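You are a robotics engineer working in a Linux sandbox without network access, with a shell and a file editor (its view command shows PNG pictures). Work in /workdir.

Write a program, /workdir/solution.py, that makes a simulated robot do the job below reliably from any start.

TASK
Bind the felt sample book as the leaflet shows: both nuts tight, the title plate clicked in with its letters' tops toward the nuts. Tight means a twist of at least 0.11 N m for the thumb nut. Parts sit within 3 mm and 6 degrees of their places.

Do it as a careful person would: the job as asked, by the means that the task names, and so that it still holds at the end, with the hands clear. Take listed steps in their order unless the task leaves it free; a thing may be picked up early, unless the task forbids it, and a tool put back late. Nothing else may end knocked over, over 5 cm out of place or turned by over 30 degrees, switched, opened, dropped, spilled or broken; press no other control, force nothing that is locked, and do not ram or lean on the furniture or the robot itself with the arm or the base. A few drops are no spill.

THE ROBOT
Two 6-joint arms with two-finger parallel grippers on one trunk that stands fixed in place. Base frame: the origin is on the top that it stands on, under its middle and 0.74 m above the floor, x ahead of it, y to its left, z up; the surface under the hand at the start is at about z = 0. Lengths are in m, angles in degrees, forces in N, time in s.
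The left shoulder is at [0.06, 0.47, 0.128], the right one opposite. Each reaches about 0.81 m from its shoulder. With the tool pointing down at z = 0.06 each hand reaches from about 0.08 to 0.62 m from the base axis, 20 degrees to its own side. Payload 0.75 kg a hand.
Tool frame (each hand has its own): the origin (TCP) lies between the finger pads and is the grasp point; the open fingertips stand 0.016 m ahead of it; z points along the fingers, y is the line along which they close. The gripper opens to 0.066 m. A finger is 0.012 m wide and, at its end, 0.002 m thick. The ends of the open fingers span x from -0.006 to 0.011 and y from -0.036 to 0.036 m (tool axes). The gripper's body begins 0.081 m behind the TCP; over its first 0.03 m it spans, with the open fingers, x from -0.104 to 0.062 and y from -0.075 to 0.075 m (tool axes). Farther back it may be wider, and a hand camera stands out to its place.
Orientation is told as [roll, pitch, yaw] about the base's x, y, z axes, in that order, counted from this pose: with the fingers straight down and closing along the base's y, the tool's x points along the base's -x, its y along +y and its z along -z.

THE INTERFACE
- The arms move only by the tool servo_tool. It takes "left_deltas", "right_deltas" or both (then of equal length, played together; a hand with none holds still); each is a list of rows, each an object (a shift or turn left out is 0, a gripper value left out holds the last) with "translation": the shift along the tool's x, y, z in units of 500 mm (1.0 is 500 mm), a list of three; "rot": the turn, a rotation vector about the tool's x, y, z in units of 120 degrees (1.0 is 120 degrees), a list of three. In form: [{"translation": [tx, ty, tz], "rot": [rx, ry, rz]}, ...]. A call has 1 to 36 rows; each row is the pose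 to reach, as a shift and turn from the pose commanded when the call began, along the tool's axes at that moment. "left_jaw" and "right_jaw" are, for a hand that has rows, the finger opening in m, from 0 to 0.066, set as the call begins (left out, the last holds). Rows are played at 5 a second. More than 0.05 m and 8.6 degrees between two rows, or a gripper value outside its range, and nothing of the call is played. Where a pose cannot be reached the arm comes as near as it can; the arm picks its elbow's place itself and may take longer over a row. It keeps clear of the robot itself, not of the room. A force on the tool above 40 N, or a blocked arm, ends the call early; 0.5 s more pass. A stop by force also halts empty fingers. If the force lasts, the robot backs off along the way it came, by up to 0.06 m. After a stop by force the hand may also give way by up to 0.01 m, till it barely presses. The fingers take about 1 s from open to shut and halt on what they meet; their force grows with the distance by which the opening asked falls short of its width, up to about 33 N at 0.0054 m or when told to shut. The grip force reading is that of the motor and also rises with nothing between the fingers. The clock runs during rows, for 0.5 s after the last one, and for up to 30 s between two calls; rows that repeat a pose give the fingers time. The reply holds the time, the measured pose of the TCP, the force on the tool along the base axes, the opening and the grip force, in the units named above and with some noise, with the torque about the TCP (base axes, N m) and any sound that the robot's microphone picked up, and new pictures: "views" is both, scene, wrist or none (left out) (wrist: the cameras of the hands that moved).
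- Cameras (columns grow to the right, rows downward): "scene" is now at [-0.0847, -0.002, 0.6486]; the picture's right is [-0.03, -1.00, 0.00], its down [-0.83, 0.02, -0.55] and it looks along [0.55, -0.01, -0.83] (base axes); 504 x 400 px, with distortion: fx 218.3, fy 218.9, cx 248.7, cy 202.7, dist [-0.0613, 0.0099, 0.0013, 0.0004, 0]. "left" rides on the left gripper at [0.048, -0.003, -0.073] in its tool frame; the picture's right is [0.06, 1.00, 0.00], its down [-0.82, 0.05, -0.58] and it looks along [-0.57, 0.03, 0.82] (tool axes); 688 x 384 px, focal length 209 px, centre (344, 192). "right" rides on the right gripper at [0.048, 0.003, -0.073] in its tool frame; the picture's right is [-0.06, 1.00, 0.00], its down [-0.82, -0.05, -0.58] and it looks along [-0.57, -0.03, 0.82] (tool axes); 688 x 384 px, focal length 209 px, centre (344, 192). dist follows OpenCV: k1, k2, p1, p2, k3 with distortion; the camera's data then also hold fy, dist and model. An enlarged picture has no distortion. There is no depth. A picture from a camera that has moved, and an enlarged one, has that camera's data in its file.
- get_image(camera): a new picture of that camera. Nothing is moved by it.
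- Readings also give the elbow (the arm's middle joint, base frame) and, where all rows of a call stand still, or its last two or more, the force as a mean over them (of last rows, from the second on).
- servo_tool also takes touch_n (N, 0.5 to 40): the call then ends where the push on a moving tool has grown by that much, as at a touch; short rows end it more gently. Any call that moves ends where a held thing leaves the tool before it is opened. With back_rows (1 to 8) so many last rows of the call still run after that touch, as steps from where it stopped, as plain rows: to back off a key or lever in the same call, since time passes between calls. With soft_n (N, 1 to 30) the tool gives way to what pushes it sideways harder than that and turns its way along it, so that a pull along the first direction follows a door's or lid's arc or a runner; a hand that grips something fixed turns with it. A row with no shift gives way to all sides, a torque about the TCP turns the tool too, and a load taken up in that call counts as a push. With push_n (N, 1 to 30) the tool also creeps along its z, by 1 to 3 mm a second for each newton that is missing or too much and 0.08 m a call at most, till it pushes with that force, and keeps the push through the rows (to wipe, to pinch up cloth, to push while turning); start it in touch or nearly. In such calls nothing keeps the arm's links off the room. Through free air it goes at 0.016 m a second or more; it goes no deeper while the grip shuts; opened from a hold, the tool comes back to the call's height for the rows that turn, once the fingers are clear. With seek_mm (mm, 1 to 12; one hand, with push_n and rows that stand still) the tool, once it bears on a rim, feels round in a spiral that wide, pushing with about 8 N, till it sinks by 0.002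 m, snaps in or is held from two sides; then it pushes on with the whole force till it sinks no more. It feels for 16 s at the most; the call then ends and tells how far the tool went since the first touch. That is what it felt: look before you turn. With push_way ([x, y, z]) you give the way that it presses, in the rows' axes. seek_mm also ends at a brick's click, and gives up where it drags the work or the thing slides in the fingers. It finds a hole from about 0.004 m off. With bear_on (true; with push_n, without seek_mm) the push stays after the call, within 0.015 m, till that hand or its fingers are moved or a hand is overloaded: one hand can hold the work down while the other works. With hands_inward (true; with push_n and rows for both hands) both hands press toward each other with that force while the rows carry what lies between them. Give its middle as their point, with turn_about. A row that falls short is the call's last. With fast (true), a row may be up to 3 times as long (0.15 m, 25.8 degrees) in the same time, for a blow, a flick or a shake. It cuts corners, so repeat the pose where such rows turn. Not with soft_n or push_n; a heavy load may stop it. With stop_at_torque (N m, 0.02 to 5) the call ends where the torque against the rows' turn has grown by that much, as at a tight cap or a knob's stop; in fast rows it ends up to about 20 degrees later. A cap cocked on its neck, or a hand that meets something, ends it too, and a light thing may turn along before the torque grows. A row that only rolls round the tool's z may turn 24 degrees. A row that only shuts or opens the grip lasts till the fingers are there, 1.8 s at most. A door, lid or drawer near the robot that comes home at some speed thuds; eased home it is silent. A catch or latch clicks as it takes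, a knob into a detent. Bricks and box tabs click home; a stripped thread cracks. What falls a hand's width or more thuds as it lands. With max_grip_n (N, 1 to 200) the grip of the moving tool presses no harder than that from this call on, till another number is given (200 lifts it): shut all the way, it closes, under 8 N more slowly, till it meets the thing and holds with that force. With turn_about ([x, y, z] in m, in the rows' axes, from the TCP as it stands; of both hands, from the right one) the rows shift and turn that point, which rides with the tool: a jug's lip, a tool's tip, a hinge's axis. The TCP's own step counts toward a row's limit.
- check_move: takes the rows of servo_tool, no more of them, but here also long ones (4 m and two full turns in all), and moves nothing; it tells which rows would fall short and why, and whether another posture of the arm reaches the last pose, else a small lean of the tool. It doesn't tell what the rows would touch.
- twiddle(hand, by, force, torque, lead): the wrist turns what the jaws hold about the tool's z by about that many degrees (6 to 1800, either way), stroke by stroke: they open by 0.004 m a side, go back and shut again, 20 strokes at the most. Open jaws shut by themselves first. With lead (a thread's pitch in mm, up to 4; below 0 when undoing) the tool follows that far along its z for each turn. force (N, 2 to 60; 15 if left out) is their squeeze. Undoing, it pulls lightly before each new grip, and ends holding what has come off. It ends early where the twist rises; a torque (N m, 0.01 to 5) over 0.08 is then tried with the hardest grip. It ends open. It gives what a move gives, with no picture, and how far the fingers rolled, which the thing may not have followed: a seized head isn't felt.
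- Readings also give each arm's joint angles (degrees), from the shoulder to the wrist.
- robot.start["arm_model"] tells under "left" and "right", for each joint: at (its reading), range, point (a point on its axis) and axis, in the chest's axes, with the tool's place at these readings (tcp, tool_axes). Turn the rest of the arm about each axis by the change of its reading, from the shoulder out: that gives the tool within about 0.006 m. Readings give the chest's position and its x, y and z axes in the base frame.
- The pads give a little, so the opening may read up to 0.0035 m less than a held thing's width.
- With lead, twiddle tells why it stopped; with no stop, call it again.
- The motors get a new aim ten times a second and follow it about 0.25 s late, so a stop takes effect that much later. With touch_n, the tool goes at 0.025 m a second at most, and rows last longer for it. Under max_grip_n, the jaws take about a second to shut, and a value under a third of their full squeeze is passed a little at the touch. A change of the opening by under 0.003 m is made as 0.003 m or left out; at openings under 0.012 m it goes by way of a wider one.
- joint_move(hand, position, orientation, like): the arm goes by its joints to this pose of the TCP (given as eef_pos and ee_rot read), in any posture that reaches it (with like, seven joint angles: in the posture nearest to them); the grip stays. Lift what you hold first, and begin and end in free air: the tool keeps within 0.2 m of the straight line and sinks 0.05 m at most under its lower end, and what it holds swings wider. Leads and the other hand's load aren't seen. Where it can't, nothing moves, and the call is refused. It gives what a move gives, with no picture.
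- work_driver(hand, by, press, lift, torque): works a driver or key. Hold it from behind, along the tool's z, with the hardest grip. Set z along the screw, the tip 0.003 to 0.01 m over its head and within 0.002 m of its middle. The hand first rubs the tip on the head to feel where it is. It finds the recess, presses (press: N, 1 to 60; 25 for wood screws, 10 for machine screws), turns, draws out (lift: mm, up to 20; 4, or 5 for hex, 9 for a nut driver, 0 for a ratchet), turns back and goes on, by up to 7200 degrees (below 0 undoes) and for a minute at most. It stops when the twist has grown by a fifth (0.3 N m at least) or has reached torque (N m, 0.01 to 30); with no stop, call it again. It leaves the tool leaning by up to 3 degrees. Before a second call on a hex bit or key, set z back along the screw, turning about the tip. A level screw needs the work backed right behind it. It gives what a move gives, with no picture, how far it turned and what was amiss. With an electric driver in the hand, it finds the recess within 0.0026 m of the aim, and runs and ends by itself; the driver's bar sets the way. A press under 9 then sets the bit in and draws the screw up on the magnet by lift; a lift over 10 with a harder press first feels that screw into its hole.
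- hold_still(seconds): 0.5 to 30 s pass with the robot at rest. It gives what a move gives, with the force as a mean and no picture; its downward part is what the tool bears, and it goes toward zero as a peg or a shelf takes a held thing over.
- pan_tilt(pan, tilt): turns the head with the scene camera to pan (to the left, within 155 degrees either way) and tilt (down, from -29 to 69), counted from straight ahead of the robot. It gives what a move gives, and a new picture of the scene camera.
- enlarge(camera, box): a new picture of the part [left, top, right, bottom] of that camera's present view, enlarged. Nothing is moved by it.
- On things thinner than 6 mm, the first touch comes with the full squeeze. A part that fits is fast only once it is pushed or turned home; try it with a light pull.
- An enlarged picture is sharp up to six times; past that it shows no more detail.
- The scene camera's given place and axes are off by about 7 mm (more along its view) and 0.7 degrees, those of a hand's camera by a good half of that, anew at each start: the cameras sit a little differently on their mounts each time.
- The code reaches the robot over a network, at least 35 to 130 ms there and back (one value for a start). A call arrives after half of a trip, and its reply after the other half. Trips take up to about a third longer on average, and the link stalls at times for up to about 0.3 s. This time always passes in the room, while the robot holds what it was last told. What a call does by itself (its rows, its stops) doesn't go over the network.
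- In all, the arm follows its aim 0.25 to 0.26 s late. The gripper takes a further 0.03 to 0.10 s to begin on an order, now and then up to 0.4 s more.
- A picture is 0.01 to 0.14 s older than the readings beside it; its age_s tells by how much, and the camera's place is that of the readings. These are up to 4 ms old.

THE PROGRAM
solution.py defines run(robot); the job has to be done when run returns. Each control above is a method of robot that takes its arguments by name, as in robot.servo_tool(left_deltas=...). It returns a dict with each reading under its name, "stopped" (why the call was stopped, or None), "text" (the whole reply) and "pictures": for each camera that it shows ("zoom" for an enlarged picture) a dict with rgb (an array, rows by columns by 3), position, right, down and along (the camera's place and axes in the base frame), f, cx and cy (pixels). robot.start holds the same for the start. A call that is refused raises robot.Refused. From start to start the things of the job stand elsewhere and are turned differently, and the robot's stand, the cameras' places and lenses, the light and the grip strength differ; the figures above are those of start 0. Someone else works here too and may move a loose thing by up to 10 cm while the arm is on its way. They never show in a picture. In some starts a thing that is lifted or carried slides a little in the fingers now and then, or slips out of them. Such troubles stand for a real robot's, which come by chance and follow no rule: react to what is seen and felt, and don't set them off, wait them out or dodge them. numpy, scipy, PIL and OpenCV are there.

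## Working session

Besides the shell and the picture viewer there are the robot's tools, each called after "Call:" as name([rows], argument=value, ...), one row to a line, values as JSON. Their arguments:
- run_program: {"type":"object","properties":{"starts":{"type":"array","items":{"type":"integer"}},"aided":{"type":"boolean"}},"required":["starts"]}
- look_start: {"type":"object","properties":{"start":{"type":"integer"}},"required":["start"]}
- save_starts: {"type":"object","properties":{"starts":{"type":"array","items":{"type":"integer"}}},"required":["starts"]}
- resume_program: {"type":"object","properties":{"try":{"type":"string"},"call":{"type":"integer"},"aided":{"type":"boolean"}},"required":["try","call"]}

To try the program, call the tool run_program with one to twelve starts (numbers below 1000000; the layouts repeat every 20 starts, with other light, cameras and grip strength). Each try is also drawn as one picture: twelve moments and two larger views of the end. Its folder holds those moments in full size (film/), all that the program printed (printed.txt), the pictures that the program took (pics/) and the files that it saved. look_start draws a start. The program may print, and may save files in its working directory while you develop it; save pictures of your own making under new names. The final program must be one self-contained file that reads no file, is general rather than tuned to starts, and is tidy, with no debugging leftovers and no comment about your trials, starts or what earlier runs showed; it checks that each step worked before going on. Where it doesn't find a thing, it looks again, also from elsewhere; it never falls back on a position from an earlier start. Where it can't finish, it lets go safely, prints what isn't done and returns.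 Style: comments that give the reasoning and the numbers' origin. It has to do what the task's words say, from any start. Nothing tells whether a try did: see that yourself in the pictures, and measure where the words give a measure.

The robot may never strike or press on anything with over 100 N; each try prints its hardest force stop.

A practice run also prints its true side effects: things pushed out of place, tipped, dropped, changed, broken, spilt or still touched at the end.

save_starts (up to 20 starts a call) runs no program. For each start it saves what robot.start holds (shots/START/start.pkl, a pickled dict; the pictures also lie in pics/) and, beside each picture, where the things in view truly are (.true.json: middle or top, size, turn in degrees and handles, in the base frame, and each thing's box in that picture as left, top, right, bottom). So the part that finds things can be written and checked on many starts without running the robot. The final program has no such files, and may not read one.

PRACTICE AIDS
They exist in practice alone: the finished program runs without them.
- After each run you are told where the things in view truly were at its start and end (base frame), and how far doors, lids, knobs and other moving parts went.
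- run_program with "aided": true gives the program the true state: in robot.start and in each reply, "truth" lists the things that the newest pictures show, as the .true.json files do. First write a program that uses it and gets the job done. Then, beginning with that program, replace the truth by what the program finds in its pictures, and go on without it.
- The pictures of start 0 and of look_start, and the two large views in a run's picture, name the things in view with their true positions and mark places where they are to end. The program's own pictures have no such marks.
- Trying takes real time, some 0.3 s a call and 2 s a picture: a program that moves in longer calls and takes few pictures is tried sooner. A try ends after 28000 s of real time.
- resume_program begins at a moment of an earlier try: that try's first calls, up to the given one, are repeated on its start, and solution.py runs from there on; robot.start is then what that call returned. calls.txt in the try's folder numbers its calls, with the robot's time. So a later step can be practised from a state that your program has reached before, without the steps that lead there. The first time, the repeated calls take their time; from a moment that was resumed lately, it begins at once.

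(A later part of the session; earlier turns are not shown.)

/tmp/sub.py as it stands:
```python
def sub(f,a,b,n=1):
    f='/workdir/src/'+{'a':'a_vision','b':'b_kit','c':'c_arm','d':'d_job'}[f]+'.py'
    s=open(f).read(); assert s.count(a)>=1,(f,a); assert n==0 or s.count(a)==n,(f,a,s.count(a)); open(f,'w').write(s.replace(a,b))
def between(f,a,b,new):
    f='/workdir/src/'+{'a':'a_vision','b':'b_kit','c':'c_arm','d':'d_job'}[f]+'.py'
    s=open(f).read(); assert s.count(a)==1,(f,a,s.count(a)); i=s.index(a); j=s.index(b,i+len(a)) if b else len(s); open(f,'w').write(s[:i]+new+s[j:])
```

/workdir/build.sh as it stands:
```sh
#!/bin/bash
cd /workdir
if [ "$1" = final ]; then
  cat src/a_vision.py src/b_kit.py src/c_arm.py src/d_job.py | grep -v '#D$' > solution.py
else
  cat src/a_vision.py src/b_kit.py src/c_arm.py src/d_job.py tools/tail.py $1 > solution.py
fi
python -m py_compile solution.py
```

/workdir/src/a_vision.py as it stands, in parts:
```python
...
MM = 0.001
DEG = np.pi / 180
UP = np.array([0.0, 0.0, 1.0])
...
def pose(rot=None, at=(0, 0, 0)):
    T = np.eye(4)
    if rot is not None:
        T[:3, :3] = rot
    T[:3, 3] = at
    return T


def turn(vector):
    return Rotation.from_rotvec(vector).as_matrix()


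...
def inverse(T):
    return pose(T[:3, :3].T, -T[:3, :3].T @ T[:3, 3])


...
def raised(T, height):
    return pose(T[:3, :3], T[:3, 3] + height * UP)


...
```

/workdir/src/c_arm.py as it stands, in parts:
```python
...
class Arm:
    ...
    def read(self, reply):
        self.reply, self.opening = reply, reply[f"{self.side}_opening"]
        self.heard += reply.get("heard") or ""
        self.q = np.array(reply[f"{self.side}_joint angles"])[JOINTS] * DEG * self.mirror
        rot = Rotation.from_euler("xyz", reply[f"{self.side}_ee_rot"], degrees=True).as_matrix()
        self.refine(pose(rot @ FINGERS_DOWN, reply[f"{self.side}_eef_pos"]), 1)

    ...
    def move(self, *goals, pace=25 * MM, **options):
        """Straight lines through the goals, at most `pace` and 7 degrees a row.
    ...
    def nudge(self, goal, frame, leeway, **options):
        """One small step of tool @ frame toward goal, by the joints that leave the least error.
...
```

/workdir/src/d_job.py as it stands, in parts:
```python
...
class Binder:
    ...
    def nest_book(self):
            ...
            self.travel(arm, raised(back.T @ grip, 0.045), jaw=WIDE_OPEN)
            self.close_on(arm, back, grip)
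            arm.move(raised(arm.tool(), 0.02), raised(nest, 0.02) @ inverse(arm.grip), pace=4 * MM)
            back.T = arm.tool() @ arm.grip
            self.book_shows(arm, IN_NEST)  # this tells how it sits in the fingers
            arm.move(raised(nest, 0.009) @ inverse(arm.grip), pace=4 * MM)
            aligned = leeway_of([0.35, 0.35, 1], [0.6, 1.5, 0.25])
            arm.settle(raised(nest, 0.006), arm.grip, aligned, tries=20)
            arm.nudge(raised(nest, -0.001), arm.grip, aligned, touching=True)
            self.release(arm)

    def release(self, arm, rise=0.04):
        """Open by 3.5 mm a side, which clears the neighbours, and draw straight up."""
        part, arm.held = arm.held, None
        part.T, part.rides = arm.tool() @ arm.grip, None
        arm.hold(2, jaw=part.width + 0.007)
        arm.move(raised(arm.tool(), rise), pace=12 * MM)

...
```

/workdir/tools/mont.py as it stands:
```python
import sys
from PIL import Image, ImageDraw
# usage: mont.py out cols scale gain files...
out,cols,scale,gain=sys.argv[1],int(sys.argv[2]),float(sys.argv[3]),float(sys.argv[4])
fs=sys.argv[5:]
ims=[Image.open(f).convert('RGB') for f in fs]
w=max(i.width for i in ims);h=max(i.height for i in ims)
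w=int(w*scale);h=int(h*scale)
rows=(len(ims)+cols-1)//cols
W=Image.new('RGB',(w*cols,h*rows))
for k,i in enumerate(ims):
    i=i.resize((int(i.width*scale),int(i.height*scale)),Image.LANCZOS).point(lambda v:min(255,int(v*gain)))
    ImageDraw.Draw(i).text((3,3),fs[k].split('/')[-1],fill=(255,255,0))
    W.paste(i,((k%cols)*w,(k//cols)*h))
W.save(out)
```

Call:
run_program(starts=[123,146,152,130,104,105])

```text
start 123: the program ran to its end; ended at 370 s after 229 calls; force stops 0; side effects: none; picture: runs/054_start123/film.png
truly, at the start (base frame, m): green sample leaf middle [0.275, 0.164, 0.022], turned -90.0 degrees; spacer strip middle [0.275, 0.325, 0.022], turned -90.0 degrees; blue sample leaf middle [0.455, -0.186, 0.022], turned -90.0 degrees; spacer strip middle [0.365, 0.325, 0.022], turned -90.0 degrees; red sample leaf middle [0.455, 0.164, 0.022], turned -90.0 degrees; spacer strip middle [0.455, 0.325, 0.022], turned -90.0 degrees; yellow sample leaf middle [0.275, -0.186, 0.022], turned -90.0 degrees; spacer strip middle [0.275, -0.345, 0.022], turned -90.0 degrees; pink sample leaf middle [0.365, 0.164, 0.022], turned -90.0 degrees; spacer strip middle [0.365, -0.345, 0.022], turned -90.0 degrees; front cover middle [0.365, -0.181, 0.023], turned -90.0 degrees; thumb nut middle [0.49, 0.051, 0.019], turned 110.0 degrees; thumb nut middle [0.377, -0.03, 0.019], turned -80.0 degrees; title plate middle [0.465, -0.01, 0.023], turned -90.0 degrees; back cover middle [0.305, -0.01, 0.033], turned -90.0 degrees; sample book kit board middle [0.365, -0.01, 0.01], turned -90.0 degrees
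truly, at the end (base frame, m): green sample leaf middle [0.304, -0.013, 0.019], turned -90.0 degrees; spacer strip middle [0.323, -0.011, 0.021], turned -90.0 degrees; blue sample leaf middle [0.304, -0.011, 0.024], turned -90.0 degrees; spacer strip middle [0.322, -0.011, 0.026], turned -90.0 degrees; red sample leaf middle [0.455, 0.163, 0.022], turned -90.0 degrees; spacer strip middle [0.455, 0.325, 0.022], turned -90.0 degrees; yellow sample leaf middle [0.275, -0.187, 0.022], turned -90.0 degrees; spacer strip middle [0.275, -0.345, 0.022], turned -90.0 degrees; pink sample leaf middle [0.365, 0.163, 0.022], turned -90.0 degrees; spacer strip middle [0.365, -0.345, 0.022], turned -90.0 degrees; front cover middle [0.365, -0.181, 0.023], turned -90.0 degrees; thumb nut middle [0.49, 0.051, 0.019], turned 110.0 degrees; thumb nut middle [0.377, -0.03, 0.019], turned -80.0 degrees; title plate middle [0.465, -0.01, 0.023], turned -90.0 degrees; back cover middle [0.305, -0.01, 0.033], turned -90.0 degrees; sample book kit board middle [0.365, -0.01, 0.01], turned -90.0 degrees
SABOTAGE after 2 [-23.71  16.     3.     0.     0.    -3.93]
blue leaf: the book is not where it was
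real 248 cpu 42

start 146: the program ran to its end; ended at 349 s after 232 calls; force stops 0; side effects: none; picture: runs/054_start146/film.png
truly, at the start (base frame, m): green sample leaf middle [0.275, 0.114, 0.022], turned -90.0 degrees; spacer strip middle [0.275, 0.275, 0.022], turned -90.0 degrees; blue sample leaf middle [0.455, -0.236, 0.022], turned -90.0 degrees; spacer strip middle [0.365, 0.275, 0.022], turned -90.0 degrees; red sample leaf middle [0.455, 0.114, 0.022], turned -90.0 degrees; spacer strip middle [0.455, 0.275, 0.022], turned -90.0 degrees; yellow sample leaf middle [0.275, -0.236, 0.022], turned -90.0 degrees; spacer strip middle [0.275, -0.395, 0.022], turned -90.0 degrees; pink sample leaf middle [0.365, 0.114, 0.022], turned -90.0 degrees; spacer strip middle [0.365, -0.395, 0.022], turned -90.0 degrees; front cover middle [0.365, -0.231, 0.023], turned -90.0 degrees; thumb nut middle [0.423, -0.029, 0.019], turned -172.0 degrees; thumb nut middle [0.387, -0.145, 0.019], turned 150.0 degrees; title plate middle [0.465, -0.06, 0.023], turned -90.0 degrees; back cover middle [0.305, -0.06, 0.033], turned -90.0 degrees; sample book kit board middle [0.365, -0.06, 0.01], turned -90.0 degrees
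truly, at the end (base frame, m): green sample leaf middle [0.307, -0.058, 0.022], turned -90.0 degrees; blue sample leaf middle [0.306, -0.057, 0.027], turned -90.0 degrees; spacer strip middle [0.325, -0.057, 0.029], turned -90.0 degrees; red sample leaf middle [0.455, 0.114, 0.022], turned -90.0 degrees; spacer strip middle [0.455, 0.275, 0.022], turned -90.0 degrees; yellow sample leaf middle [0.275, -0.236, 0.022], turned -90.0 degrees; spacer strip middle [0.275, -0.395, 0.022], turned -90.0 degrees; pink sample leaf middle [0.365, 0.114, 0.022], turned -90.0 degrees; spacer strip middle [0.365, -0.395, 0.022], turned -90.0 degrees; front cover middle [0.365, -0.231, 0.023], turned -90.0 degrees; thumb nut middle [0.423, -0.029, 0.019], turned -172.0 degrees; thumb nut middle [0.387, -0.145, 0.019], turned 150.0 degrees; title plate middle [0.465, -0.06, 0.023], turned -90.0 degrees; back cover middle [0.307, -0.057, 0.036], turned -90.0 degrees; sample book kit board middle [0.365, -0.06, 0.01], turned -90.0 degrees
SABOTAGE after 2 [ 12.5  -28.15   3.     0.     0.   -17.08]
blue leaf: the book is not where it was
real 244 cpu 39

start 152: the program ran to its end; ended at 408 s after 260 calls; force stops 0; side effects: none; picture: runs/054_start152/film.png
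truly, at the start (base frame, m): green sample leaf middle [0.275, 0.164, 0.022], turned -90.0 degrees; spacer strip middle [0.275, 0.325, 0.022], turned -90.0 degrees; blue sample leaf middle [0.455, -0.186, 0.022], turned -90.0 degrees; spacer strip middle [0.365, 0.325, 0.022], turned -90.0 degrees; red sample leaf middle [0.455, 0.164, 0.022], turned -90.0 degrees; spacer strip middle [0.455, 0.325, 0.022], turned -90.0 degrees; yellow sample leaf middle [0.275, -0.186, 0.022], turned -90.0 degrees; spacer strip middle [0.275, -0.345, 0.022], turned -90.0 degrees; pink sample leaf middle [0.365, 0.164, 0.022], turned -90.0 degrees; spacer strip middle [0.365, -0.345, 0.022], turned -90.0 degrees; front cover middle [0.365, -0.181, 0.023], turned -90.0 degrees; thumb nut middle [0.477, -0.079, 0.019], turned 68.0 degrees; thumb nut middle [0.437, 0.047, 0.019], turned 71.0 degrees; title plate middle [0.465, -0.01, 0.023], turned -90.0 degrees; back cover middle [0.305, -0.01, 0.033], turned -90.0 degrees; sample book kit board middle [0.365, -0.01, 0.01], turned -90.0 degrees
truly, at the end (base frame, m): green sample leaf middle [0.305, -0.013, 0.019], turned -90.0 degrees; blue sample leaf middle [0.304, -0.012, 0.024], turned -90.0 degrees; spacer strip middle [0.323, -0.011, 0.025], turned -91.0 degrees; red sample leaf middle [0.305, -0.013, 0.029], turned -90.0 degrees; spacer strip middle [0.455, 0.325, 0.022], turned -90.0 degrees; yellow sample leaf middle [0.275, -0.187, 0.022], turned -90.0 degrees; spacer strip middle [0.275, -0.345, 0.022], turned -90.0 degrees; pink sample leaf middle [0.365, 0.163, 0.022], turned -90.0 degrees; spacer strip middle [0.365, -0.345, 0.022], turned -90.0 degrees; front cover middle [0.365, -0.181, 0.023], turned -90.0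 degrees; thumb nut middle [0.477, -0.079, 0.019], turned 68.0 degrees; thumb nut middle [0.399, 0.008, 0.019], turned 81.0 degrees; title plate middle [0.465, -0.01, 0.023], turned -90.0 degrees; back cover middle [0.305, -0.011, 0.033], turned -90.0 degrees; sample book kit board middle [0.365, -0.01, 0.01], turned -90.0 degrees
SABOTAGE after 3 [ 12.65 -32.85   3.     0.     0.    -9.58]
spacer 2: the book is not where it was
spacer 2: the fingers missed it
real 283 cpu 55

start 130: the program ran to its end; ended at 227 s after 143 calls; force stops 0; side effects: none; picture: runs/054_start130/film.png
truly, at the start (base frame, m): green sample leaf middle [0.275, 0.214, 0.022], turned -90.0 degrees; spacer strip middle [0.275, 0.375, 0.022], turned -90.0 degrees; blue sample leaf middle [0.455, -0.136, 0.022], turned -90.0 degrees; spacer strip middle [0.365, 0.375, 0.022], turned -90.0 degrees; red sample leaf middle [0.455, 0.214, 0.022], turned -90.0 degrees; spacer strip middle [0.455, 0.375, 0.022], turned -90.0 degrees; yellow sample leaf middle [0.275, -0.136, 0.022], turned -90.0 degrees; spacer strip middle [0.275, -0.295, 0.022], turned -90.0 degrees; pink sample leaf middle [0.365, 0.214, 0.022], turned -90.0 degrees; spacer strip middle [0.365, -0.295, 0.022], turned -90.0 degrees; front cover middle [0.365, -0.131, 0.023], turned -90.0 degrees; thumb nut middle [0.524, -0.004, 0.011], turned 2.0 degrees; thumb nut middle [0.397, 0.106, 0.019], turned 6.0 degrees; title plate middle [0.465, 0.04, 0.023], turned -90.0 degrees; back cover middle [0.305, 0.04, 0.033], turned -90.0 degrees; sample book kit board middle [0.365, 0.04, 0.01], turned -90.0 degrees
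truly, at the end (base frame, m): green sample leaf middle [0.303, 0.04, 0.019], turned -90.0 degrees; spacer strip middle [0.322, 0.042, 0.021], turned -90.0 degrees; blue sample leaf middle [0.455, -0.136, 0.022], turned -90.0 degrees; spacer strip middle [0.365, 0.375, 0.022], turned -90.0 degrees; red sample leaf middle [0.455, 0.214, 0.022], turned -90.0 degrees; spacer strip middle [0.455, 0.375, 0.022], turned -90.0 degrees; yellow sample leaf middle [0.275, -0.136, 0.022], turned -90.0 degrees; spacer strip middle [0.275, -0.295, 0.022], turned -90.0 degrees; pink sample leaf middle [0.365, 0.214, 0.022], turned -90.0 degrees; spacer strip middle [0.365, -0.295, 0.022], turned -90.0 degrees; front cover middle [0.366, -0.129, 0.023], turned -89.0 degrees; thumb nut middle [0.397, 0.106, 0.019], turned 6.0 degrees; title plate middle [0.465, 0.04, 0.023], turned -90.0 degrees; back cover middle [0.304, 0.041, 0.033], turned -90.0 degrees; sample book kit board middle [0.365, 0.04, 0.01], turned -90.0 degrees
SABOTAGE after 0 [ 52.26 -31.96   3.     0.     0.    16.34]
green leaf: the book is not where it was
real 157 cpu 29

start 104: the program ran to its end; ended at 200 s after 123 calls; force stops 0; side effects: none; picture: runs/054_start104/film.png
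truly, at the start (base frame, m): green sample leaf middle [0.275, 0.214, 0.022], turned -90.0 degrees; spacer strip middle [0.275, 0.375, 0.022], turned -90.0 degrees; blue sample leaf middle [0.455, -0.136, 0.022], turned -90.0 degrees; spacer strip middle [0.365, 0.375, 0.022], turned -90.0 degrees; red sample leaf middle [0.455, 0.214, 0.022], turned -90.0 degrees; spacer strip middle [0.455, 0.375, 0.022], turned -90.0 degrees; yellow sample leaf middle [0.275, -0.136, 0.022], turned -90.0 degrees; spacer strip middle [0.275, -0.295, 0.022], turned -90.0 degrees; pink sample leaf middle [0.365, 0.214, 0.022], turned -90.0 degrees; spacer strip middle [0.365, -0.295, 0.022], turned -90.0 degrees; front cover middle [0.365, -0.131, 0.023], turned -90.0 degrees; thumb nut middle [0.503, 0.069, 0.019], turned 41.0 degrees; thumb nut middle [0.361, 0.05, 0.019], turned 50.0 degrees; title plate middle [0.465, 0.04, 0.023], turned -90.0 degrees; back cover middle [0.305, 0.04, 0.033], turned -90.0 degrees; sample book kit board middle [0.365, 0.04, 0.01], turned -90.0 degrees
truly, at the end (base frame, m): green sample leaf middle [0.299, 0.039, 0.021], turned -88.0 degrees; spacer strip middle [0.318, 0.04, 0.021], turned -88.0 degrees; blue sample leaf middle [0.455, -0.137, 0.022], turned -90.0 degrees; spacer strip middle [0.365, 0.375, 0.022], turned -90.0 degrees; red sample leaf middle [0.455, 0.213, 0.022], turned -90.0 degrees; spacer strip middle [0.455, 0.375, 0.022], turned -90.0 degrees; yellow sample leaf middle [0.275, -0.137, 0.022], turned -90.0 degrees; spacer strip middle [0.275, -0.295, 0.022], turned -90.0 degrees; pink sample leaf middle [0.365, 0.213, 0.022], turned -90.0 degrees; spacer strip middle [0.365, -0.295, 0.022], turned -90.0 degrees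; front cover middle [0.365, -0.131, 0.023], turned -90.0 degrees; thumb nut middle [0.503, 0.069, 0.019], turned 41.0 degrees; thumb nut middle [0.361, 0.05, 0.019], turned 50.0 degrees; title plate middle [0.465, 0.04, 0.023], turned -90.0 degrees; back cover middle [0.3, 0.04, 0.035], turned -88.0 degrees; sample book kit board middle [0.365, 0.04, 0.01], turned -90.0 degrees
SABOTAGE after 0 [-20.85  28.95   3.     0.     0.   -12.72]
green leaf: the book is not where it was
real 143 cpu 31

start 105: the program ran to its end; ended at 309 s after 190 calls; force stops 0; side effects: none; picture: runs/054_start105/film.png
truly, at the start (base frame, m): green sample leaf middle [0.275, 0.164, 0.022], turned -90.0 degrees; spacer strip middle [0.275, 0.325, 0.022], turned -90.0 degrees; blue sample leaf middle [0.455, -0.186, 0.022], turned -90.0 degrees; spacer strip middle [0.365, 0.325, 0.022], turned -90.0 degrees; red sample leaf middle [0.455, 0.164, 0.022], turned -90.0 degrees; spacer strip middle [0.455, 0.325, 0.022], turned -90.0 degrees; yellow sample leaf middle [0.275, -0.186, 0.022], turned -90.0 degrees; spacer strip middle [0.275, -0.345, 0.022], turned -90.0 degrees; pink sample leaf middle [0.365, 0.164, 0.022], turned -90.0 degrees; spacer strip middle [0.365, -0.345, 0.022], turned -90.0 degrees; front cover middle [0.365, -0.181, 0.023], turned -90.0 degrees; thumb nut middle [0.383, 0.006, 0.019], turned 89.0 degrees; thumb nut middle [0.465, -0.081, 0.019], turned 46.0 degrees; title plate middle [0.465, -0.01, 0.023], turned -90.0 degrees; back cover middle [0.305, -0.01, 0.033], turned -90.0 degrees; sample book kit board middle [0.365, -0.01, 0.01], turned -90.0 degrees
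truly, at the end (base frame, m): green sample leaf middle [0.303, -0.011, 0.019], turned -90.0 degrees; spacer strip middle [0.322, -0.01, 0.021], turned -90.0 degrees; blue sample leaf middle [0.455, -0.186, 0.022], turned -90.0 degrees; spacer strip middle [0.365, 0.325, 0.022], turned -90.0 degrees; red sample leaf middle [0.455, 0.164, 0.022], turned -90.0 degrees; spacer strip middle [0.455, 0.325, 0.022], turned -90.0 degrees; yellow sample leaf middle [0.275, -0.186, 0.022], turned -90.0 degrees; spacer strip middle [0.275, -0.345, 0.022], turned -90.0 degrees; pink sample leaf middle [0.365, 0.164, 0.022], turned -90.0 degrees; spacer strip middle [0.365, -0.345, 0.022], turned -90.0 degrees; front cover middle [0.365, -0.181, 0.023], turned -90.0 degrees; thumb nut middle [0.383, 0.006, 0.019], turned 89.0 degrees; thumb nut middle [0.465, -0.081, 0.019], turned 46.0 degrees; title plate middle [0.465, -0.01, 0.023], turned -90.0 degrees; back cover middle [0.304, -0.009, 0.033], turned -90.0 degrees; sample book kit board middle [0.365, -0.01, 0.01], turned -90.0 degrees
SABOTAGE after 0 [ 16.06  32.35   3.     0.     0.   -13.31]
green leaf: the book is not where it was
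green leaf: it does not lie in its seat
real 207 cpu 38
```

```bash
cd /workdir && for s in 146 104; do echo "#### $s"; sed -n '/SABOTAGE/,$p' runs/054_start$s/trace.txt | grep -v "aligned\|centred\|engaged" | cut -c1-170 | sed -n '10,45p'; done; for s in 123 152 130 105; do echo $s; grep "nest\|lies" runs/054_start$s/trace.txt; done
```

```text
#### 146
  look 25 call 125 right blur 1.0 met 0.86 of 373 back cover:0/0 thumb nut:0/0 thumb nut:55/55
  ways [(189, 1), (187, 0), (165, 0), (155, 0), (155, 0), (155, 0)] [ 473.08 -244.96   20.18]
  look 26 call 127 right blur 1.8 met 0.41 of 792 back cover:21/175 thumb nut:13/13 thumb nut:77/81
  look 27 call 128 right blur 0.8 met 0.38 of 834 back cover:10/172 thumb nut:12/12 thumb nut:78/79
  look 28 call 129 right blur 0.7 met 0.39 of 859 back cover:10/178 thumb nut:9/9 thumb nut:81/83
  look 29 call 131 right blur 0.7 met 0.97 of 536 thumb nut:17/17 thumb nut:34/34
  candidate [320.25 -91.25  20.  ]
  look 30 call 133 right blur 0.9 met 0.94 of 536 thumb nut:25/25 thumb nut:47/47
  ways [(252, 2), (251, 2), (249, 2), (243, 3), (234, 5), (228, 1)] [337.01 -95.85  15.76]
  nest [False, False] [ 13.01 -27.85   3.76  -2.12  -1.91 -17.33]
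  shut 0.0551 [ -17.83    4.43    3.82 1000.  ]
  look 31 call 145 right blur 1.0 met 0.94 of 598 back cover:114/128 thumb nut:5/10 thumb nut:0/0
  look 32 call 162 right blur 1.6 met 0.90 of 854 back cover:128/176 thumb nut:14/14 thumb nut:82/84
  look 33 call 163 right blur 0.7 met 0.90 of 851 back cover:125/179 thumb nut:14/14 thumb nut:81/84
  nest [True, True] [ 0.23  1.92  0.    0.    0.   -0.12]
  shut 0.0551 [ -17.82    4.06    3.76 1000.  ]
  look 34 call 173 right blur 1.0 met 0.92 of 611 back cover:113/130 thumb nut:9/17 thumb nut:0/0
  look 35 call 183 right blur 1.6 met 0.87 of 806 back cover:112/176 thumb nut:15/15 thumb nut:80/82
  look 36 call 184 right blur 0.8 met 0.87 of 805 back cover:109/174 thumb nut:20/20 thumb nut:80/80
  nest [True, True] [ 1.44  1.12  0.    0.    0.   -0.43]
  look 37 call 186 right blur 1.1 met 0.89 of 596 back cover:0/0 thumb nut:4/8 thumb nut:12/18
  shut 0.0509 [ -18.38    3.19    0.34 1000.  ]
  look 38 call 193 right blur 1.1 met 0.92 of 564 back cover:10/18 blue leaf:204/228 thumb nut:31/41 thumb nut:0/0
   back moved [ 0.63  0.51  0.01 -0.01  0.    0.06] grip [ 0.24  0.39  0.43 -0.41  0.04  0.09]
   beside [-23.24   0.29   6.8   -0.12   0.51  -0.02] [-0.3, -0.6, -1.3]
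  look 39 call 201 right blur 0.7 met 0.92 of 539 back cover:3/11 blue leaf:209/229 thumb nut:26/36 thumb nut:0/0
   back moved [-0.11  0.15  0.   -0.   -0.   -0.06] grip [-0.11  0.03  0.15 -0.14 -0.01  0.05]
   seen [-1.21  0.02 -4.22 -0.74  0.88 -0.2 ] [-1.7, -1.8, -1.3]
   ledge [ -0.52  -0.47 -15.01  -1.51   0.94   0.05] [-1.1, -0.8, -0.8]
  look 40 call 207 right blur 0.6 met 0.92 of 688 back cover:43/63 thumb nut:43/51 thumb nut:0/0
  lies True 0.99 [-1.33  0.11  2.25 -0.02  0.69 -0.  ]
== spacer 2
  look 41 call 210 left blur 1.3 met 0.92 of 518 back cover:4/6 thumb nut:2/2 thumb nut:1/1
  shut 0.0149 [   0.28   -3.85    0.16 1000.  ]
  look 42 call 215 left blur 1.4 met 0.77 of 665 back cover:36/84 spacer 2:120/129 thumb nut:90/98 thumb nut:0/0
  look 43 call 216 left blur 0.5 met 0.85 of 655 back cover:44/87 spacer 2:122/129 thumb nut:90/98 thumb nut:0/0
#### 104
  look 13 call 53 left blur 0.9 met 0.88 of 462 back cover:9/29 thumb nut:2/3 thumb nut:13/13
  ways [(191, 0), (183, 1), (182, 0), (182, 1), (182, 0), (182, 0), (182, 1), (182, 1)] [292.61 213.73  20.14]
  look 14 call 55 left blur 2.0 met 0.62 of 462 back cover:24/173 thumb nut:0/0 thumb nut:57/57
  look 15 call 56 left blur 0.9 met 0.61 of 480 back cover:26/184 thumb nut:0/0 thumb nut:58/58
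  look 16 call 57 left blur 0.7 met 0.63 of 474 back cover:29/179 thumb nut:0/0 thumb nut:55/55
  look 17 call 59 left blur 0.8 met 0.99 of 476 thumb nut:0/0 thumb nut:28/28
  candidate [285.75  69.75  20.  ]
  look 18 call 61 left blur 1.0 met 0.92 of 481 thumb nut:0/0 thumb nut:22/22
  ways [(90, 0), (87, 1), (85, 1), (82, 0), (82, 0), (81, 1), (80, 0), (71, 1)] [302.22  65.54  14.89]
  nest [False, False] [-21.78  29.54   2.89   0.14  -0.01 -12.52]
  shut 0.055 [ -18.92   -2.53    3.72 1000.  ]
  look 19 call 69 left blur 1.0 met 0.95 of 467 back cover:119/132 thumb nut:0/0 thumb nut:56/58
  look 20 call 78 left blur 1.7 met 0.92 of 464 back cover:149/183 thumb nut:0/0 thumb nut:59/59
  look 21 call 79 left blur 0.8 met 0.91 of 464 back cover:153/184 thumb nut:0/0 thumb nut:59/59
  nest [True, True] [-1.59  0.14  0.    0.    0.   -0.08]
  look 22 call 81 left blur 1.1 met 0.96 of 595 back cover:21/28 thumb nut:0/0 thumb nut:8/11
  shut 0.0508 [ -17.42   -4.13    0.43 1000.  ]
  look 23 call 87 left blur 1.3 met 0.95 of 690 back cover:43/54 green leaf:239/256 thumb nut:0/0 thumb nut:64/66
   back moved [-0.41  0.29 -0.   -0.01  0.   -0.12] grip [ 1.21 -0.21 -0.31  0.1   0.25 -0.17]
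   beside [-21.7   -1.9    9.2    0.02  -0.29   0.12] [0.7, -1.4, 0.2]
  look 24 call 92 left blur 0.7 met 0.97 of 603 back cover:1/6 green leaf:237/245 thumb nut:0/0 thumb nut:68/69
   back moved [-0.03 -0.13  0.    0.   -0.    0.01] grip [ 0.07 -0.04 -0.    0.02 -0.74  0.04]
   seen [-0.44  0.87 -5.81  0.28  0.29 -0.14] [0.4, -2.1, -0.9]
   ledge [ -0.4    0.87 -14.97   0.79   1.01   0.12] [-1.3, 2.4, -1.2]
  look 25 call 99 left blur 0.6 met 0.92 of 732 back cover:78/122 thumb nut:0/0 thumb nut:69/70
  lies True 0.97 [0.06 0.04 1.2  0.09 2.24 0.04]
== spacer 1
  look 26 call 101 left blur 1.3 met 0.91 of 430 back cover:5/6 thumb nut:0/0 thumb nut:1/3
  shut 0.0149 [   0.92   -2.95    0.98 1000.  ]
  look 27 call 107 left blur 1.5 met 0.92 of 620 back cover:52/92 spacer 1:137/141 thumb nut:0/0 thumb nut:71/71
  look 28 call 109 left blur 0.7 met 0.95 of 649 back cover:95/111 spacer 1:149/159 thumb nut:0/0 thumb nut:78/78
   back moved [-0.74  0.18  0.15  0.    0.08  0.43] grip [-0.01 -0.    0.01  0.11 -0.03 -0.01]
   beside [-14.27  -0.19   6.62  -0.02   0.09  -0.46] [-0.8, 0.5, 0.0]
  look 29 call 113 left blur 0.8 met 0.95 of 583 back cover:50/60 spacer 1:129/140 thumb nut:0/0 thumb nut:85/85
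   back moved [-0.72 -0.35  0.05 -0.01  0.07  0.16] grip [ 0.02  0.13  0.47 -0.25  4.05 -0.3 ]
   seen [ 1.12 -0.93 -4.68  4.53  0.21  0.29] [-2.0, 2.6, -1.7]
123
  lies True 0.97 [ 0.2  -0.3   0.48 -0.08 -0.05 -0.17]
  lies True 1.00 [-0.05 -0.21  0.29  0.01  0.    0.07]
  nest [False, False] [-24.54  16.98   3.52   2.26  -2.26  -4.06]
  nest [True, True] [ 0.99 -2.33  0.    0.    0.    0.16]
  nest [True, True] [ 0.87  1.94  0.    0.    0.   -0.27]
  nest [True, True] [ 0.4  -0.4   0.    0.    0.   -0.26]
  lies True 0.99 [ 0.69  0.12  0.64 -0.02 -0.12  0.15]
  lies True 1.00 [-0.47 -0.09  0.32  0.01 -0.04  0.07]
152
  lies True 0.98 [ 0.48 -0.34  0.37 -0.08 -0.01 -0.15]
  lies True 1.00 [-0.61 -0.13  0.05 -0.03 -0.05  0.05]
  lies True 0.99 [ 0.53 -0.46  0.38 -0.17 -0.36  0.36]
  nest [False, False] [ 14.96 -34.01   3.97  -3.24   0.73 -10.03]
  nest [False, False] [ 17.18 -33.53   3.18  -1.96  -0.99  -9.99]
  nest [True, True] [ 0.24 -0.42  0.    0.    0.   -0.39]
  lies True 1.00 [ 0.09 -0.2  -0.02 -0.    0.01 -0.  ]
  lies True 0.98 [ 0.54 -0.14  0.42 -0.02 -0.28  0.23]
130
  nest [False, False] [ 51.5  -32.06   5.54  -4.16   0.33  16.43]
  nest [True, True] [0.32 0.   0.   0.   0.   0.29]
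  lies True 0.98 [-0.5   0.31  0.55  0.11 -0.19  0.27]
  lies True 1.00 [-0.24  0.33  0.2   0.    0.01 -0.02]
105
  nest [False, False] [ 16.83  30.92   2.18   1.78  -0.25 -13.36]
  nest [True, True] [-0.59 -1.19  0.    0.    0.   -0.03]
  lies False 0.53 [ 0.08 -0.1   0.05  0.01  0.02 -0.06]
  lies True 0.97 [ 0.26 -0.19  0.38 -0.03 -0.08  0.29]
  lies True 1.00 [-0.18  0.1   0.28 -0.01 -0.02  0.03]
```

```bash
cd /workdir && python - <<'E'
exec(open('/tmp/sub.py').read())
sub('d','''            arm.nudge(raised(nest, -0.001), arm.grip, aligned, touching=True)
            self.release(arm)
''','''            arm.nudge(nest, arm.grip, aligned, touching=True)
            # It may have landed on a corner again; rubbed round in a small circle, it drops in.
            circle = [pose(at=3 * MM * spin[0]) for spin in turn(np.outer(np.arange(8), UP) * 60 * DEG)] + [np.eye(4)]
            arm.move(*[shift @ nest @ inverse(arm.grip) for shift in circle], pace=2 * MM, touching=True, bear=2)
            self.release(arm)
''')
E
./build.sh tools/movebook.py
```

```text
(no output)
```

Call:
run_program(starts=[146,104,123,106])

```text
start 146: the program ran to its end; ended at 1846 s after 1387 calls; force stops 0; side effects: none; picture: runs/055_start146/film.png
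truly, at the start (base frame, m): green sample leaf middle [0.275, 0.114, 0.022], turned -90.0 degrees; spacer strip middle [0.275, 0.275, 0.022], turned -90.0 degrees; blue sample leaf middle [0.455, -0.236, 0.022], turned -90.0 degrees; spacer strip middle [0.365, 0.275, 0.022], turned -90.0 degrees; red sample leaf middle [0.455, 0.114, 0.022], turned -90.0 degrees; spacer strip middle [0.455, 0.275, 0.022], turned -90.0 degrees; yellow sample leaf middle [0.275, -0.236, 0.022], turned -90.0 degrees; spacer strip middle [0.275, -0.395, 0.022], turned -90.0 degrees; pink sample leaf middle [0.365, 0.114, 0.022], turned -90.0 degrees; spacer strip middle [0.365, -0.395, 0.022], turned -90.0 degrees; front cover middle [0.365, -0.231, 0.023], turned -90.0 degrees; thumb nut middle [0.423, -0.029, 0.019], turned -172.0 degrees; thumb nut middle [0.387, -0.145, 0.019], turned 150.0 degrees; title plate middle [0.465, -0.06, 0.023], turned -90.0 degrees; back cover middle [0.305, -0.06, 0.033], turned -90.0 degrees; sample book kit board middle [0.365, -0.06, 0.01], turned -90.0 degrees
truly, at the end (base frame, m): green sample leaf middle [0.306, -0.063, 0.019], turned -90.0 degrees; spacer strip middle [0.323, -0.061, 0.021], turned -90.0 degrees; blue sample leaf middle [0.305, -0.061, 0.024], turned -90.0 degrees; spacer strip middle [0.323, -0.061, 0.026], turned -90.0 degrees; red sample leaf middle [0.455, 0.114, 0.022], turned -90.0 degrees; spacer strip middle [0.455, 0.275, 0.022], turned -90.0 degrees; yellow sample leaf middle [0.275, -0.236, 0.022], turned -90.0 degrees; spacer strip middle [0.275, -0.395, 0.022], turned -90.0 degrees; pink sample leaf middle [0.365, 0.114, 0.022], turned -90.0 degrees; spacer strip middle [0.365, -0.395, 0.022], turned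 -90.0 degrees; front cover middle [0.365, -0.231, 0.023], turned -90.0 degrees; thumb nut middle [0.423, -0.029, 0.019], turned -172.0 degrees; thumb nut middle [0.387, -0.145, 0.019], turned 150.0 degrees; title plate middle [0.465, -0.06, 0.023], turned -90.0 degrees; back cover middle [0.305, -0.06, 0.033], turned -90.0 degrees; sample book kit board middle [0.365, -0.06, 0.01], turned -90.0 degrees
SABOTAGE after 2 [ 12.5  -28.15   3.     0.     0.   -17.08]
blue leaf: the book is not where it was
blue leaf: it does not go on
blue leaf: it does not go on
blue leaf: it does not go on
blue leaf: it catches on the posts
blue leaf: stopped in row 6 (right hand): the held thing left the tool; the commanded pose is now the measured one
blue leaf: it does not go on
real 1301 cpu 94

start 104: the program ran to its end; ended at 277 s after 180 calls; force stops 0; side effects: none; picture: runs/055_start104/film.png
truly, at the start (base frame, m): green sample leaf middle [0.275, 0.214, 0.022], turned -90.0 degrees; spacer strip middle [0.275, 0.375, 0.022], turned -90.0 degrees; blue sample leaf middle [0.455, -0.136, 0.022], turned -90.0 degrees; spacer strip middle [0.365, 0.375, 0.022], turned -90.0 degrees; red sample leaf middle [0.455, 0.214, 0.022], turned -90.0 degrees; spacer strip middle [0.455, 0.375, 0.022], turned -90.0 degrees; yellow sample leaf middle [0.275, -0.136, 0.022], turned -90.0 degrees; spacer strip middle [0.275, -0.295, 0.022], turned -90.0 degrees; pink sample leaf middle [0.365, 0.214, 0.022], turned -90.0 degrees; spacer strip middle [0.365, -0.295, 0.022], turned -90.0 degrees; front cover middle [0.365, -0.131, 0.023], turned -90.0 degrees; thumb nut middle [0.503, 0.069, 0.019], turned 41.0 degrees; thumb nut middle [0.361, 0.05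, 0.019], turned 50.0 degrees; title plate middle [0.465, 0.04, 0.023], turned -90.0 degrees; back cover middle [0.305, 0.04, 0.033], turned -90.0 degrees; sample book kit board middle [0.365, 0.04, 0.01], turned -90.0 degrees
truly, at the end (base frame, m): green sample leaf middle [0.303, 0.037, 0.019], turned -90.0 degrees; spacer strip middle [0.322, 0.039, 0.021], turned -90.0 degrees; blue sample leaf middle [0.455, -0.137, 0.022], turned -90.0 degrees; spacer strip middle [0.365, 0.375, 0.022], turned -90.0 degrees; red sample leaf middle [0.455, 0.213, 0.022], turned -90.0 degrees; spacer strip middle [0.455, 0.375, 0.022], turned -90.0 degrees; yellow sample leaf middle [0.275, -0.137, 0.022], turned -90.0 degrees; spacer strip middle [0.275, -0.295, 0.022], turned -90.0 degrees; pink sample leaf middle [0.365, 0.213, 0.022], turned -90.0 degrees; spacer strip middle [0.365, -0.295, 0.022], turned -90.0 degrees; front cover middle [0.365, -0.131, 0.023], turned -90.0 degrees; thumb nut middle [0.503, 0.069, 0.019], turned 41.0 degrees; thumb nut middle [0.361, 0.05, 0.019], turned 50.0 degrees; title plate middle [0.465, 0.04, 0.023], turned -90.0 degrees; back cover middle [0.304, 0.039, 0.033], turned -90.0 degrees; sample book kit board middle [0.365, 0.04, 0.01], turned -90.0 degrees
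SABOTAGE after 0 [-20.85  28.95   3.     0.     0.   -12.72]
green leaf: the book is not where it was
real 171 cpu 30

start 123: the program ran to its end; ended at 340 s after 209 calls; force stops 0; side effects: none; picture: runs/055_start123/film.png
truly, at the start (base frame, m): green sample leaf middle [0.275, 0.164, 0.022], turned -90.0 degrees; spacer strip middle [0.275, 0.325, 0.022], turned -90.0 degrees; blue sample leaf middle [0.455, -0.186, 0.022], turned -90.0 degrees; spacer strip middle [0.365, 0.325, 0.022], turned -90.0 degrees; red sample leaf middle [0.455, 0.164, 0.022], turned -90.0 degrees; spacer strip middle [0.455, 0.325, 0.022], turned -90.0 degrees; yellow sample leaf middle [0.275, -0.186, 0.022], turned -90.0 degrees; spacer strip middle [0.275, -0.345, 0.022], turned -90.0 degrees; pink sample leaf middle [0.365, 0.164, 0.022], turned -90.0 degrees; spacer strip middle [0.365, -0.345, 0.022], turned -90.0 degrees; front cover middle [0.365, -0.181, 0.023], turned -90.0 degrees; thumb nut middle [0.49, 0.051, 0.019], turned 110.0 degrees; thumb nut middle [0.377, -0.03, 0.019], turned -80.0 degrees; title plate middle [0.465, -0.01, 0.023], turned -90.0 degrees; back cover middle [0.305, -0.01, 0.033], turned -90.0 degrees; sample book kit board middle [0.365, -0.01, 0.01], turned -90.0 degrees
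truly, at the end (base frame, m): green sample leaf middle [0.306, -0.013, 0.019], turned -90.0 degrees; spacer strip middle [0.324, -0.012, 0.02], turned -90.0 degrees; blue sample leaf middle [0.305, -0.012, 0.024], turned -90.0 degrees; spacer strip middle [0.323, -0.011, 0.025], turned -90.0 degrees; red sample leaf middle [0.455, 0.163, 0.022], turned -90.0 degrees; spacer strip middle [0.455, 0.325, 0.022], turned -90.0 degrees; yellow sample leaf middle [0.275, -0.187, 0.022], turned -90.0 degrees; spacer strip middle [0.275, -0.345, 0.022], turned -90.0 degrees; pink sample leaf middle [0.365, 0.163, 0.022], turned -90.0 degrees; spacer strip middle [0.365, -0.345, 0.022], turned -90.0 degrees; front cover middle [0.365, -0.181, 0.023], turned -90.0 degrees; thumb nut middle [0.49, 0.051, 0.019], turned 110.0 degrees; thumb nut middle [0.377, -0.03, 0.019], turned -80.0 degrees; title plate middle [0.465, -0.01, 0.023], turned -90.0 degrees; back cover middle [0.306, -0.011, 0.033], turned -90.0 degrees; sample book kit board middle [0.365, -0.01, 0.01], turned -90.0 degrees
SABOTAGE after 2 [-23.71  16.     3.     0.     0.    -3.93]
blue leaf: the book is not where it was
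real 215 cpu 36

start 106: the program ran to its end; ended at 301 s after 188 calls; force stops 0; side effects: none; picture: runs/055_start106/film.png
truly, at the start (base frame, m): green sample leaf middle [0.275, 0.114, 0.022], turned -90.0 degrees; spacer strip middle [0.275, 0.275, 0.022], turned -90.0 degrees; blue sample leaf middle [0.455, -0.236, 0.022], turned -90.0 degrees; spacer strip middle [0.365, 0.275, 0.022], turned -90.0 degrees; red sample leaf middle [0.455, 0.114, 0.022], turned -90.0 degrees; spacer strip middle [0.455, 0.275, 0.022], turned -90.0 degrees; yellow sample leaf middle [0.275, -0.236, 0.022], turned -90.0 degrees; spacer strip middle [0.275, -0.395, 0.022], turned -90.0 degrees; pink sample leaf middle [0.365, 0.114, 0.022], turned -90.0 degrees; spacer strip middle [0.365, -0.395, 0.022], turned -90.0 degrees; front cover middle [0.365, -0.231, 0.023], turned -90.0 degrees; thumb nut middle [0.423, -0.029, 0.019], turned -172.0 degrees; thumb nut middle [0.387, -0.145, 0.019], turned 150.0 degrees; title plate middle [0.465, -0.06, 0.023], turned -90.0 degrees; back cover middle [0.305, -0.06, 0.033], turned -90.0 degrees; sample book kit board middle [0.365, -0.06, 0.01], turned -90.0 degrees
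truly, at the end (base frame, m): green sample leaf middle [0.304, -0.061, 0.019], turned -90.0 degrees; spacer strip middle [0.323, -0.06, 0.021], turned 90.0 degrees; blue sample leaf middle [0.305, -0.06, 0.024], turned -90.0 degrees; spacer strip middle [0.365, 0.275, 0.022], turned -90.0 degrees; red sample leaf middle [0.455, 0.114, 0.022], turned -90.0 degrees; spacer strip middle [0.455, 0.275, 0.022], turned -90.0 degrees; yellow sample leaf middle [0.275, -0.236, 0.022], turned -90.0 degrees; spacer strip middle [0.275, -0.395, 0.022], turned -90.0 degrees; pink sample leaf middle [0.365, 0.114, 0.022], turned -90.0 degrees; spacer strip middle [0.365, -0.395, 0.022], turned -90.0 degrees; front cover middle [0.365, -0.231, 0.023], turned -90.0 degrees; thumb nut middle [0.423, -0.029, 0.019], turned -173.0 degrees; thumb nut middle [0.387, -0.145, 0.019], turned 150.0 degrees; title plate middle [0.465, -0.06, 0.023], turned -90.0 degrees; back cover middle [0.304, -0.06, 0.033], turned -90.0 degrees; sample book kit board middle [0.365, -0.06, 0.01], turned -90.0 degrees
SABOTAGE after 1 [-10.87  31.03   3.     0.     0.    -7.67]
spacer 1: the book is not where it was
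real 181 cpu 34
```

```bash
cd /workdir && sed -n '/SABOTAGE/,$p' runs/055_start146/trace.txt | cut -c1-150 | sed -n '18,100p'
```

```text
  look 31 call 147 right blur 1.6 met 0.65 of 792 back cover:50/171 thumb nut:7/7 thumb nut:78/81
  look 32 call 148 right blur 0.8 met 0.65 of 802 back cover:51/170 thumb nut:8/8 thumb nut:80/81
  nest [True, True] [ 0.81 -0.12  0.    0.    0.   -0.08]
  look 33 call 150 right blur 1.1 met 0.90 of 591 back cover:0/0 thumb nut:2/6 thumb nut:9/12
  shut 0.0508 [ -17.5     4.46    0.59 1000.  ]
  look 34 call 157 right blur 1.1 met 0.90 of 565 back cover:0/19 blue leaf:201/226 thumb nut:35/44 thumb nut:0/0
   back moved [ 0.12 -0.08  0.   -0.01 -0.    0.44] grip [ 0.24  0.33 -0.01  0.6  -0.01  0.41]
   beside [-23.44   1.24   6.87  -0.1   -0.4   -0.8 ] [-0.2, 0.0, 0.0]
   aligned [-0.04  0.49  1.97 -0.17  0.2   0.13] [1.0, 1.4, -0.4]
   engaged [-0.02  0.79  1.27 -0.11  0.28  0.04] [-2.5, -2.5, 1.5]
   engaged [-0.02  0.91  1.17 -0.1   0.33  0.03] [-3.5, -4.2, 3.8]
   engaged [ 0.21  1.51  1.2  -0.01  0.24 -0.2 ] [0.0, -0.5, 5.7]
  look 35 call 166 right blur 0.6 met 0.90 of 572 back cover:0/16 blue leaf:204/230 thumb nut:31/41 thumb nut:0/0
   back moved [ 0.06  0.06  0.   -0.   -0.    0.1 ] grip [ 0.05  0.03 -0.11  0.06 -0.22  0.01]
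   beside [-22.07   0.29   8.17   0.34  -0.04  -0.35] [-0.5, -1.5, -0.2]
   aligned [ 0.19  0.16  1.89 -0.26  0.15 -0.08] [0.4, 0.3, -1.1]
   engaged [ 0.24  0.96 -0.29 -0.37  0.36 -0.36] [-1.6, -2.7, 6.3]
   engaged [-0.09  1.16 -0.29 -0.35  0.55 -0.16] [-0.8, -0.4, 3.6]
   engaged [-0.33  0.74 -0.33 -0.6   0.45 -0.01] [0.6, -1.1, 4.9]
  look 36 call 177 right blur 0.5 met 0.91 of 614 back cover:1/19 blue leaf:251/276 thumb nut:32/44 thumb nut:0/0
   back moved [-0.09 -0.05  0.   -0.   -0.    0.06] grip [ 0.01 -0.03 -1.12  1.22 -4.11  0.06]
   beside [-22.64   1.47   8.84   4.25  -1.16  -0.53] [-0.3, 0.8, -0.7]
   aligned [ 0.26  1.06  2.13 -0.23  0.25  0.1 ] [0.9, 0.8, 0.8]
   engaged [-0.05  1.6   1.23 -0.19  0.31 -0.15] [-2.8, -3.9, 4.0]
   engaged [ 0.18  1.75  1.14 -0.18  0.22 -0.23] [1.5, 2.1, 7.9]
   engaged [ 0.05  1.94  1.22 -0.26  0.26 -0.2 ] [-1.3, -1.2, 5.0]
  look 37 call 185 right blur 0.7 met 0.91 of 607 back cover:1/17 blue leaf:247/269 thumb nut:37/49 thumb nut:0/0
   back moved [ 0.04 -0.26 -0.   -0.01 -0.   -0.09] grip [-0.03 -0.03 -0.09  0.06 -0.09 -0.  ]
   beside [-21.38   2.77   6.07   0.16  -0.03   0.22] [3.0, 5.3, -1.0]
   aligned [ 0.5  -0.24  1.72 -0.39 -0.04 -0.02] [0.3, 3.2, 0.4]
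   engaged [-0.02  0.41  1.53 -0.38 -0.04 -0.12] [-0.3, 0.1, 5.9]
   engaged [-0.04  0.56  1.51 -0.49 -0.1  -0.16] [-2.5, -0.1, 6.5]
   engaged [ 0.12  0.72  1.45 -0.51 -0.4  -0.08] [1.7, 3.4, 9.5]
  look 38 call 194 right blur 0.5 met 0.92 of 610 back cover:2/17 blue leaf:245/267 thumb nut:36/45 thumb nut:0/0
   back moved [ 0.08 -0.37 -0.01 -0.01 -0.   -0.08] grip [-0.    0.   -0.02  0.05 -0.18 -0.01]
   beside [-22.8    0.58   6.91   0.12  -0.14  -0.07] [0.2, -0.3, -1.7]
   aligned [-0.61  0.43  1.45 -0.29  0.17 -0.24] [0.8, 0.9, -0.3]
   engaged [-0.65  0.39  1.12 -0.38  0.26 -0.33] [-2.2, -3.5, 2.3]
   engaged [-0.79  0.5  -0.32 -0.57  0.37 -0.21] [-2.4, -3.7, 0.5]
   engaged [-0.48  0.72 -2.75 -0.61  0.45 -0.4 ] [2.7, 0.2, 7.6]
  look 39 call 203 right blur 0.6 met 0.91 of 569 back cover:0/8 blue leaf:247/273 thumb nut:29/41 thumb nut:0/0
   back moved [0. 0. 0. 0. 0. 0.] grip [ -0.33   0.    -0.98   0.65 -12.64  -0.27]
   seen [-0.34  1.17 -1.73 12.04 -0.09 -0.43] [2.7, 0.2, 7.6]
  look 40 call 206 right blur 1.0 met 0.90 of 608 back cover:28/45 blue leaf:259/285 thumb nut:28/34 thumb nut:0/0
   back moved [ 0.47  0.14  0.01 -0.   -0.    0.01] grip [-0.    0.03 -0.05  0.03 -0.18 -0.02]
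   beside [-23.21   1.79   8.92   0.08   0.09   0.01] [1.3, 3.0, -0.4]
   aligned [ 0.93  1.33  3.67 -0.16 -0.12 -0.09] [-0.4, 0.1, -0.5]
   engaged [ 1.63  1.51  1.74 -0.4  -0.11  0.12] [-1.1, -2.3, 5.9]
   engaged [ 1.97  2.07  1.69 -0.24 -0.26 -0.11] [-0.2, 0.0, 9.1]
   engaged [ 1.73  1.64  1.84 -0.42 -0.17 -0.11] [-2.5, -4.7, 2.5]
blue leaf: it does not go on
  look 41 call 226 right blur 1.1 met 0.74 of 387 back cover:1/11 thumb nut:21/21 thumb nut:37/37
  candidate [ 456.71 -244.16   20.  ]
  look 42 call 228 right blur 1.0 met 0.86 of 359 back cover:0/0 thumb nut:0/0 thumb nut:54/54
  ways [(178, 0), (167, 0), (160, 0), (160, 0), (160, 0), (159, 0), (159, 0), (159, 0)] [ 474.16 -244.33   20.15]
  look 43 call 230 right blur 1.6 met 0.68 of 827 back cover:54/174 thumb nut:1/1 thumb nut:80/80
  look 44 call 232 right blur 1.0 met 0.90 of 595 back cover:0/0 thumb nut:4/8 thumb nut:9/12
  shut 0.0508 [ -18.      3.2     0.55 1000.  ]
  look 45 call 239 right blur 1.1 met 0.91 of 589 back cover:1/17 blue leaf:216/237 thumb nut:33/44 thumb nut:0/0
   back moved [ 0.24 -0.13  0.   -0.01  0.    0.33] grip [ 0.12  0.43 -0.25  0.12 -0.08  0.27]
   beside [-21.61   2.3    8.84   0.14  -0.23  -0.64] [0.5, -0.2, -0.2]
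   aligned [ 0.32 -0.12  2.15 -0.4   0.13  0.07] [0.7, 0.0, 0.5]
   engaged [ 0.14  0.33  1.35 -0.3   0.23 -0.2 ] [-0.6, 0.6, 3.5]
   engaged [-0.08  0.41  1.25 -0.25  0.41 -0.1 ] [-1.9, -3.3, 2.1]
   engaged [-0.01  0.57  1.22 -0.34  0.4  -0.16] [-2.8, -4.5, 3.8]
  look 46 call 253 right blur 0.5 met 0.89 of 582 back cover:0/17 blue leaf:211/241 thumb nut:31/43 thumb nut:0/0
   back moved [-0.06 -0.16 -0.   -0.01 -0.    0.07] grip [ 0.02 -0.01 -0.03  0.04 -0.09  0.02]
   beside [-21.44   0.81   6.8    0.11  -0.02  -0.31] [1.4, 2.0, -0.6]
   aligned [-0.65  0.04  1.95 -0.39  0.13  0.33] [0.2, 0.6, 0.2]
   engaged [ 0.53  0.49  1.26 -0.24  0.04 -0.44] [-0.1, 0.1, 9.0]
   engaged [-0.01  0.56  1.24 -0.34  0.12 -0.21] [0.2, 2.4, 4.1]
   engaged [-0.44  0.41  0.92 -0.33  0.26 -0.19] [-1.0, -0.1, 2.8]
  look 47 call 265 right blur 0.4 met 0.90 of 588 back cover:1/20 blue leaf:211/237 thumb nut:34/45 thumb nut:0/0
   back moved [ 0.1  -0.09  0.   -0.   -0.    0.06] grip [-0.04 -0.01 -0.12  0.12 -0.78  0.04]
   beside [-21.62   1.66   6.92   0.81  -0.31  -0.4 ] [-0.1, 1.7, -1.4]
   aligned [ 0.6   1.35  3.6  -0.2  -0.1   0.15] [0.7, 0.0, -0.7]
   engaged [ 0.34  1.15  1.41 -0.43  0.05 -0.29] [-1.0, -2.1, 3.8]
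   engaged [ 0.51  1.46  1.6  -0.41  0.13 -0.31] [-0.1, -0.1, 1.1]
   engaged [ 0.18  2.28  1.24 -0.15  0.23 -0.52] [-1.0, -0.4, 5.4]
  look 48 call 274 right blur 0.5 met 0.91 of 585 back cover:0/13 blue leaf:216/240 thumb nut:34/43 thumb nut:0/0
   back moved [-0.04  0.    0.   -0.   -0.   -0.01] grip [-0.03  0.    0.    0.01  0.14  0.01]
   beside [-20.54   0.21   7.2   -0.2   -0.02  -0.19] [-1.5, -1.6, -1.6]
   aligned [ 0.92 -0.11  3.27  0.08  0.21 -0.29] [-1.3, -3.3, -1.1]
```

```bash
cd /workdir && python tools/mont.py pics/m.png 2 0.75 1 runs/055_start146/look{032,034,040,043}.jpg
```

```text
(no output)
```

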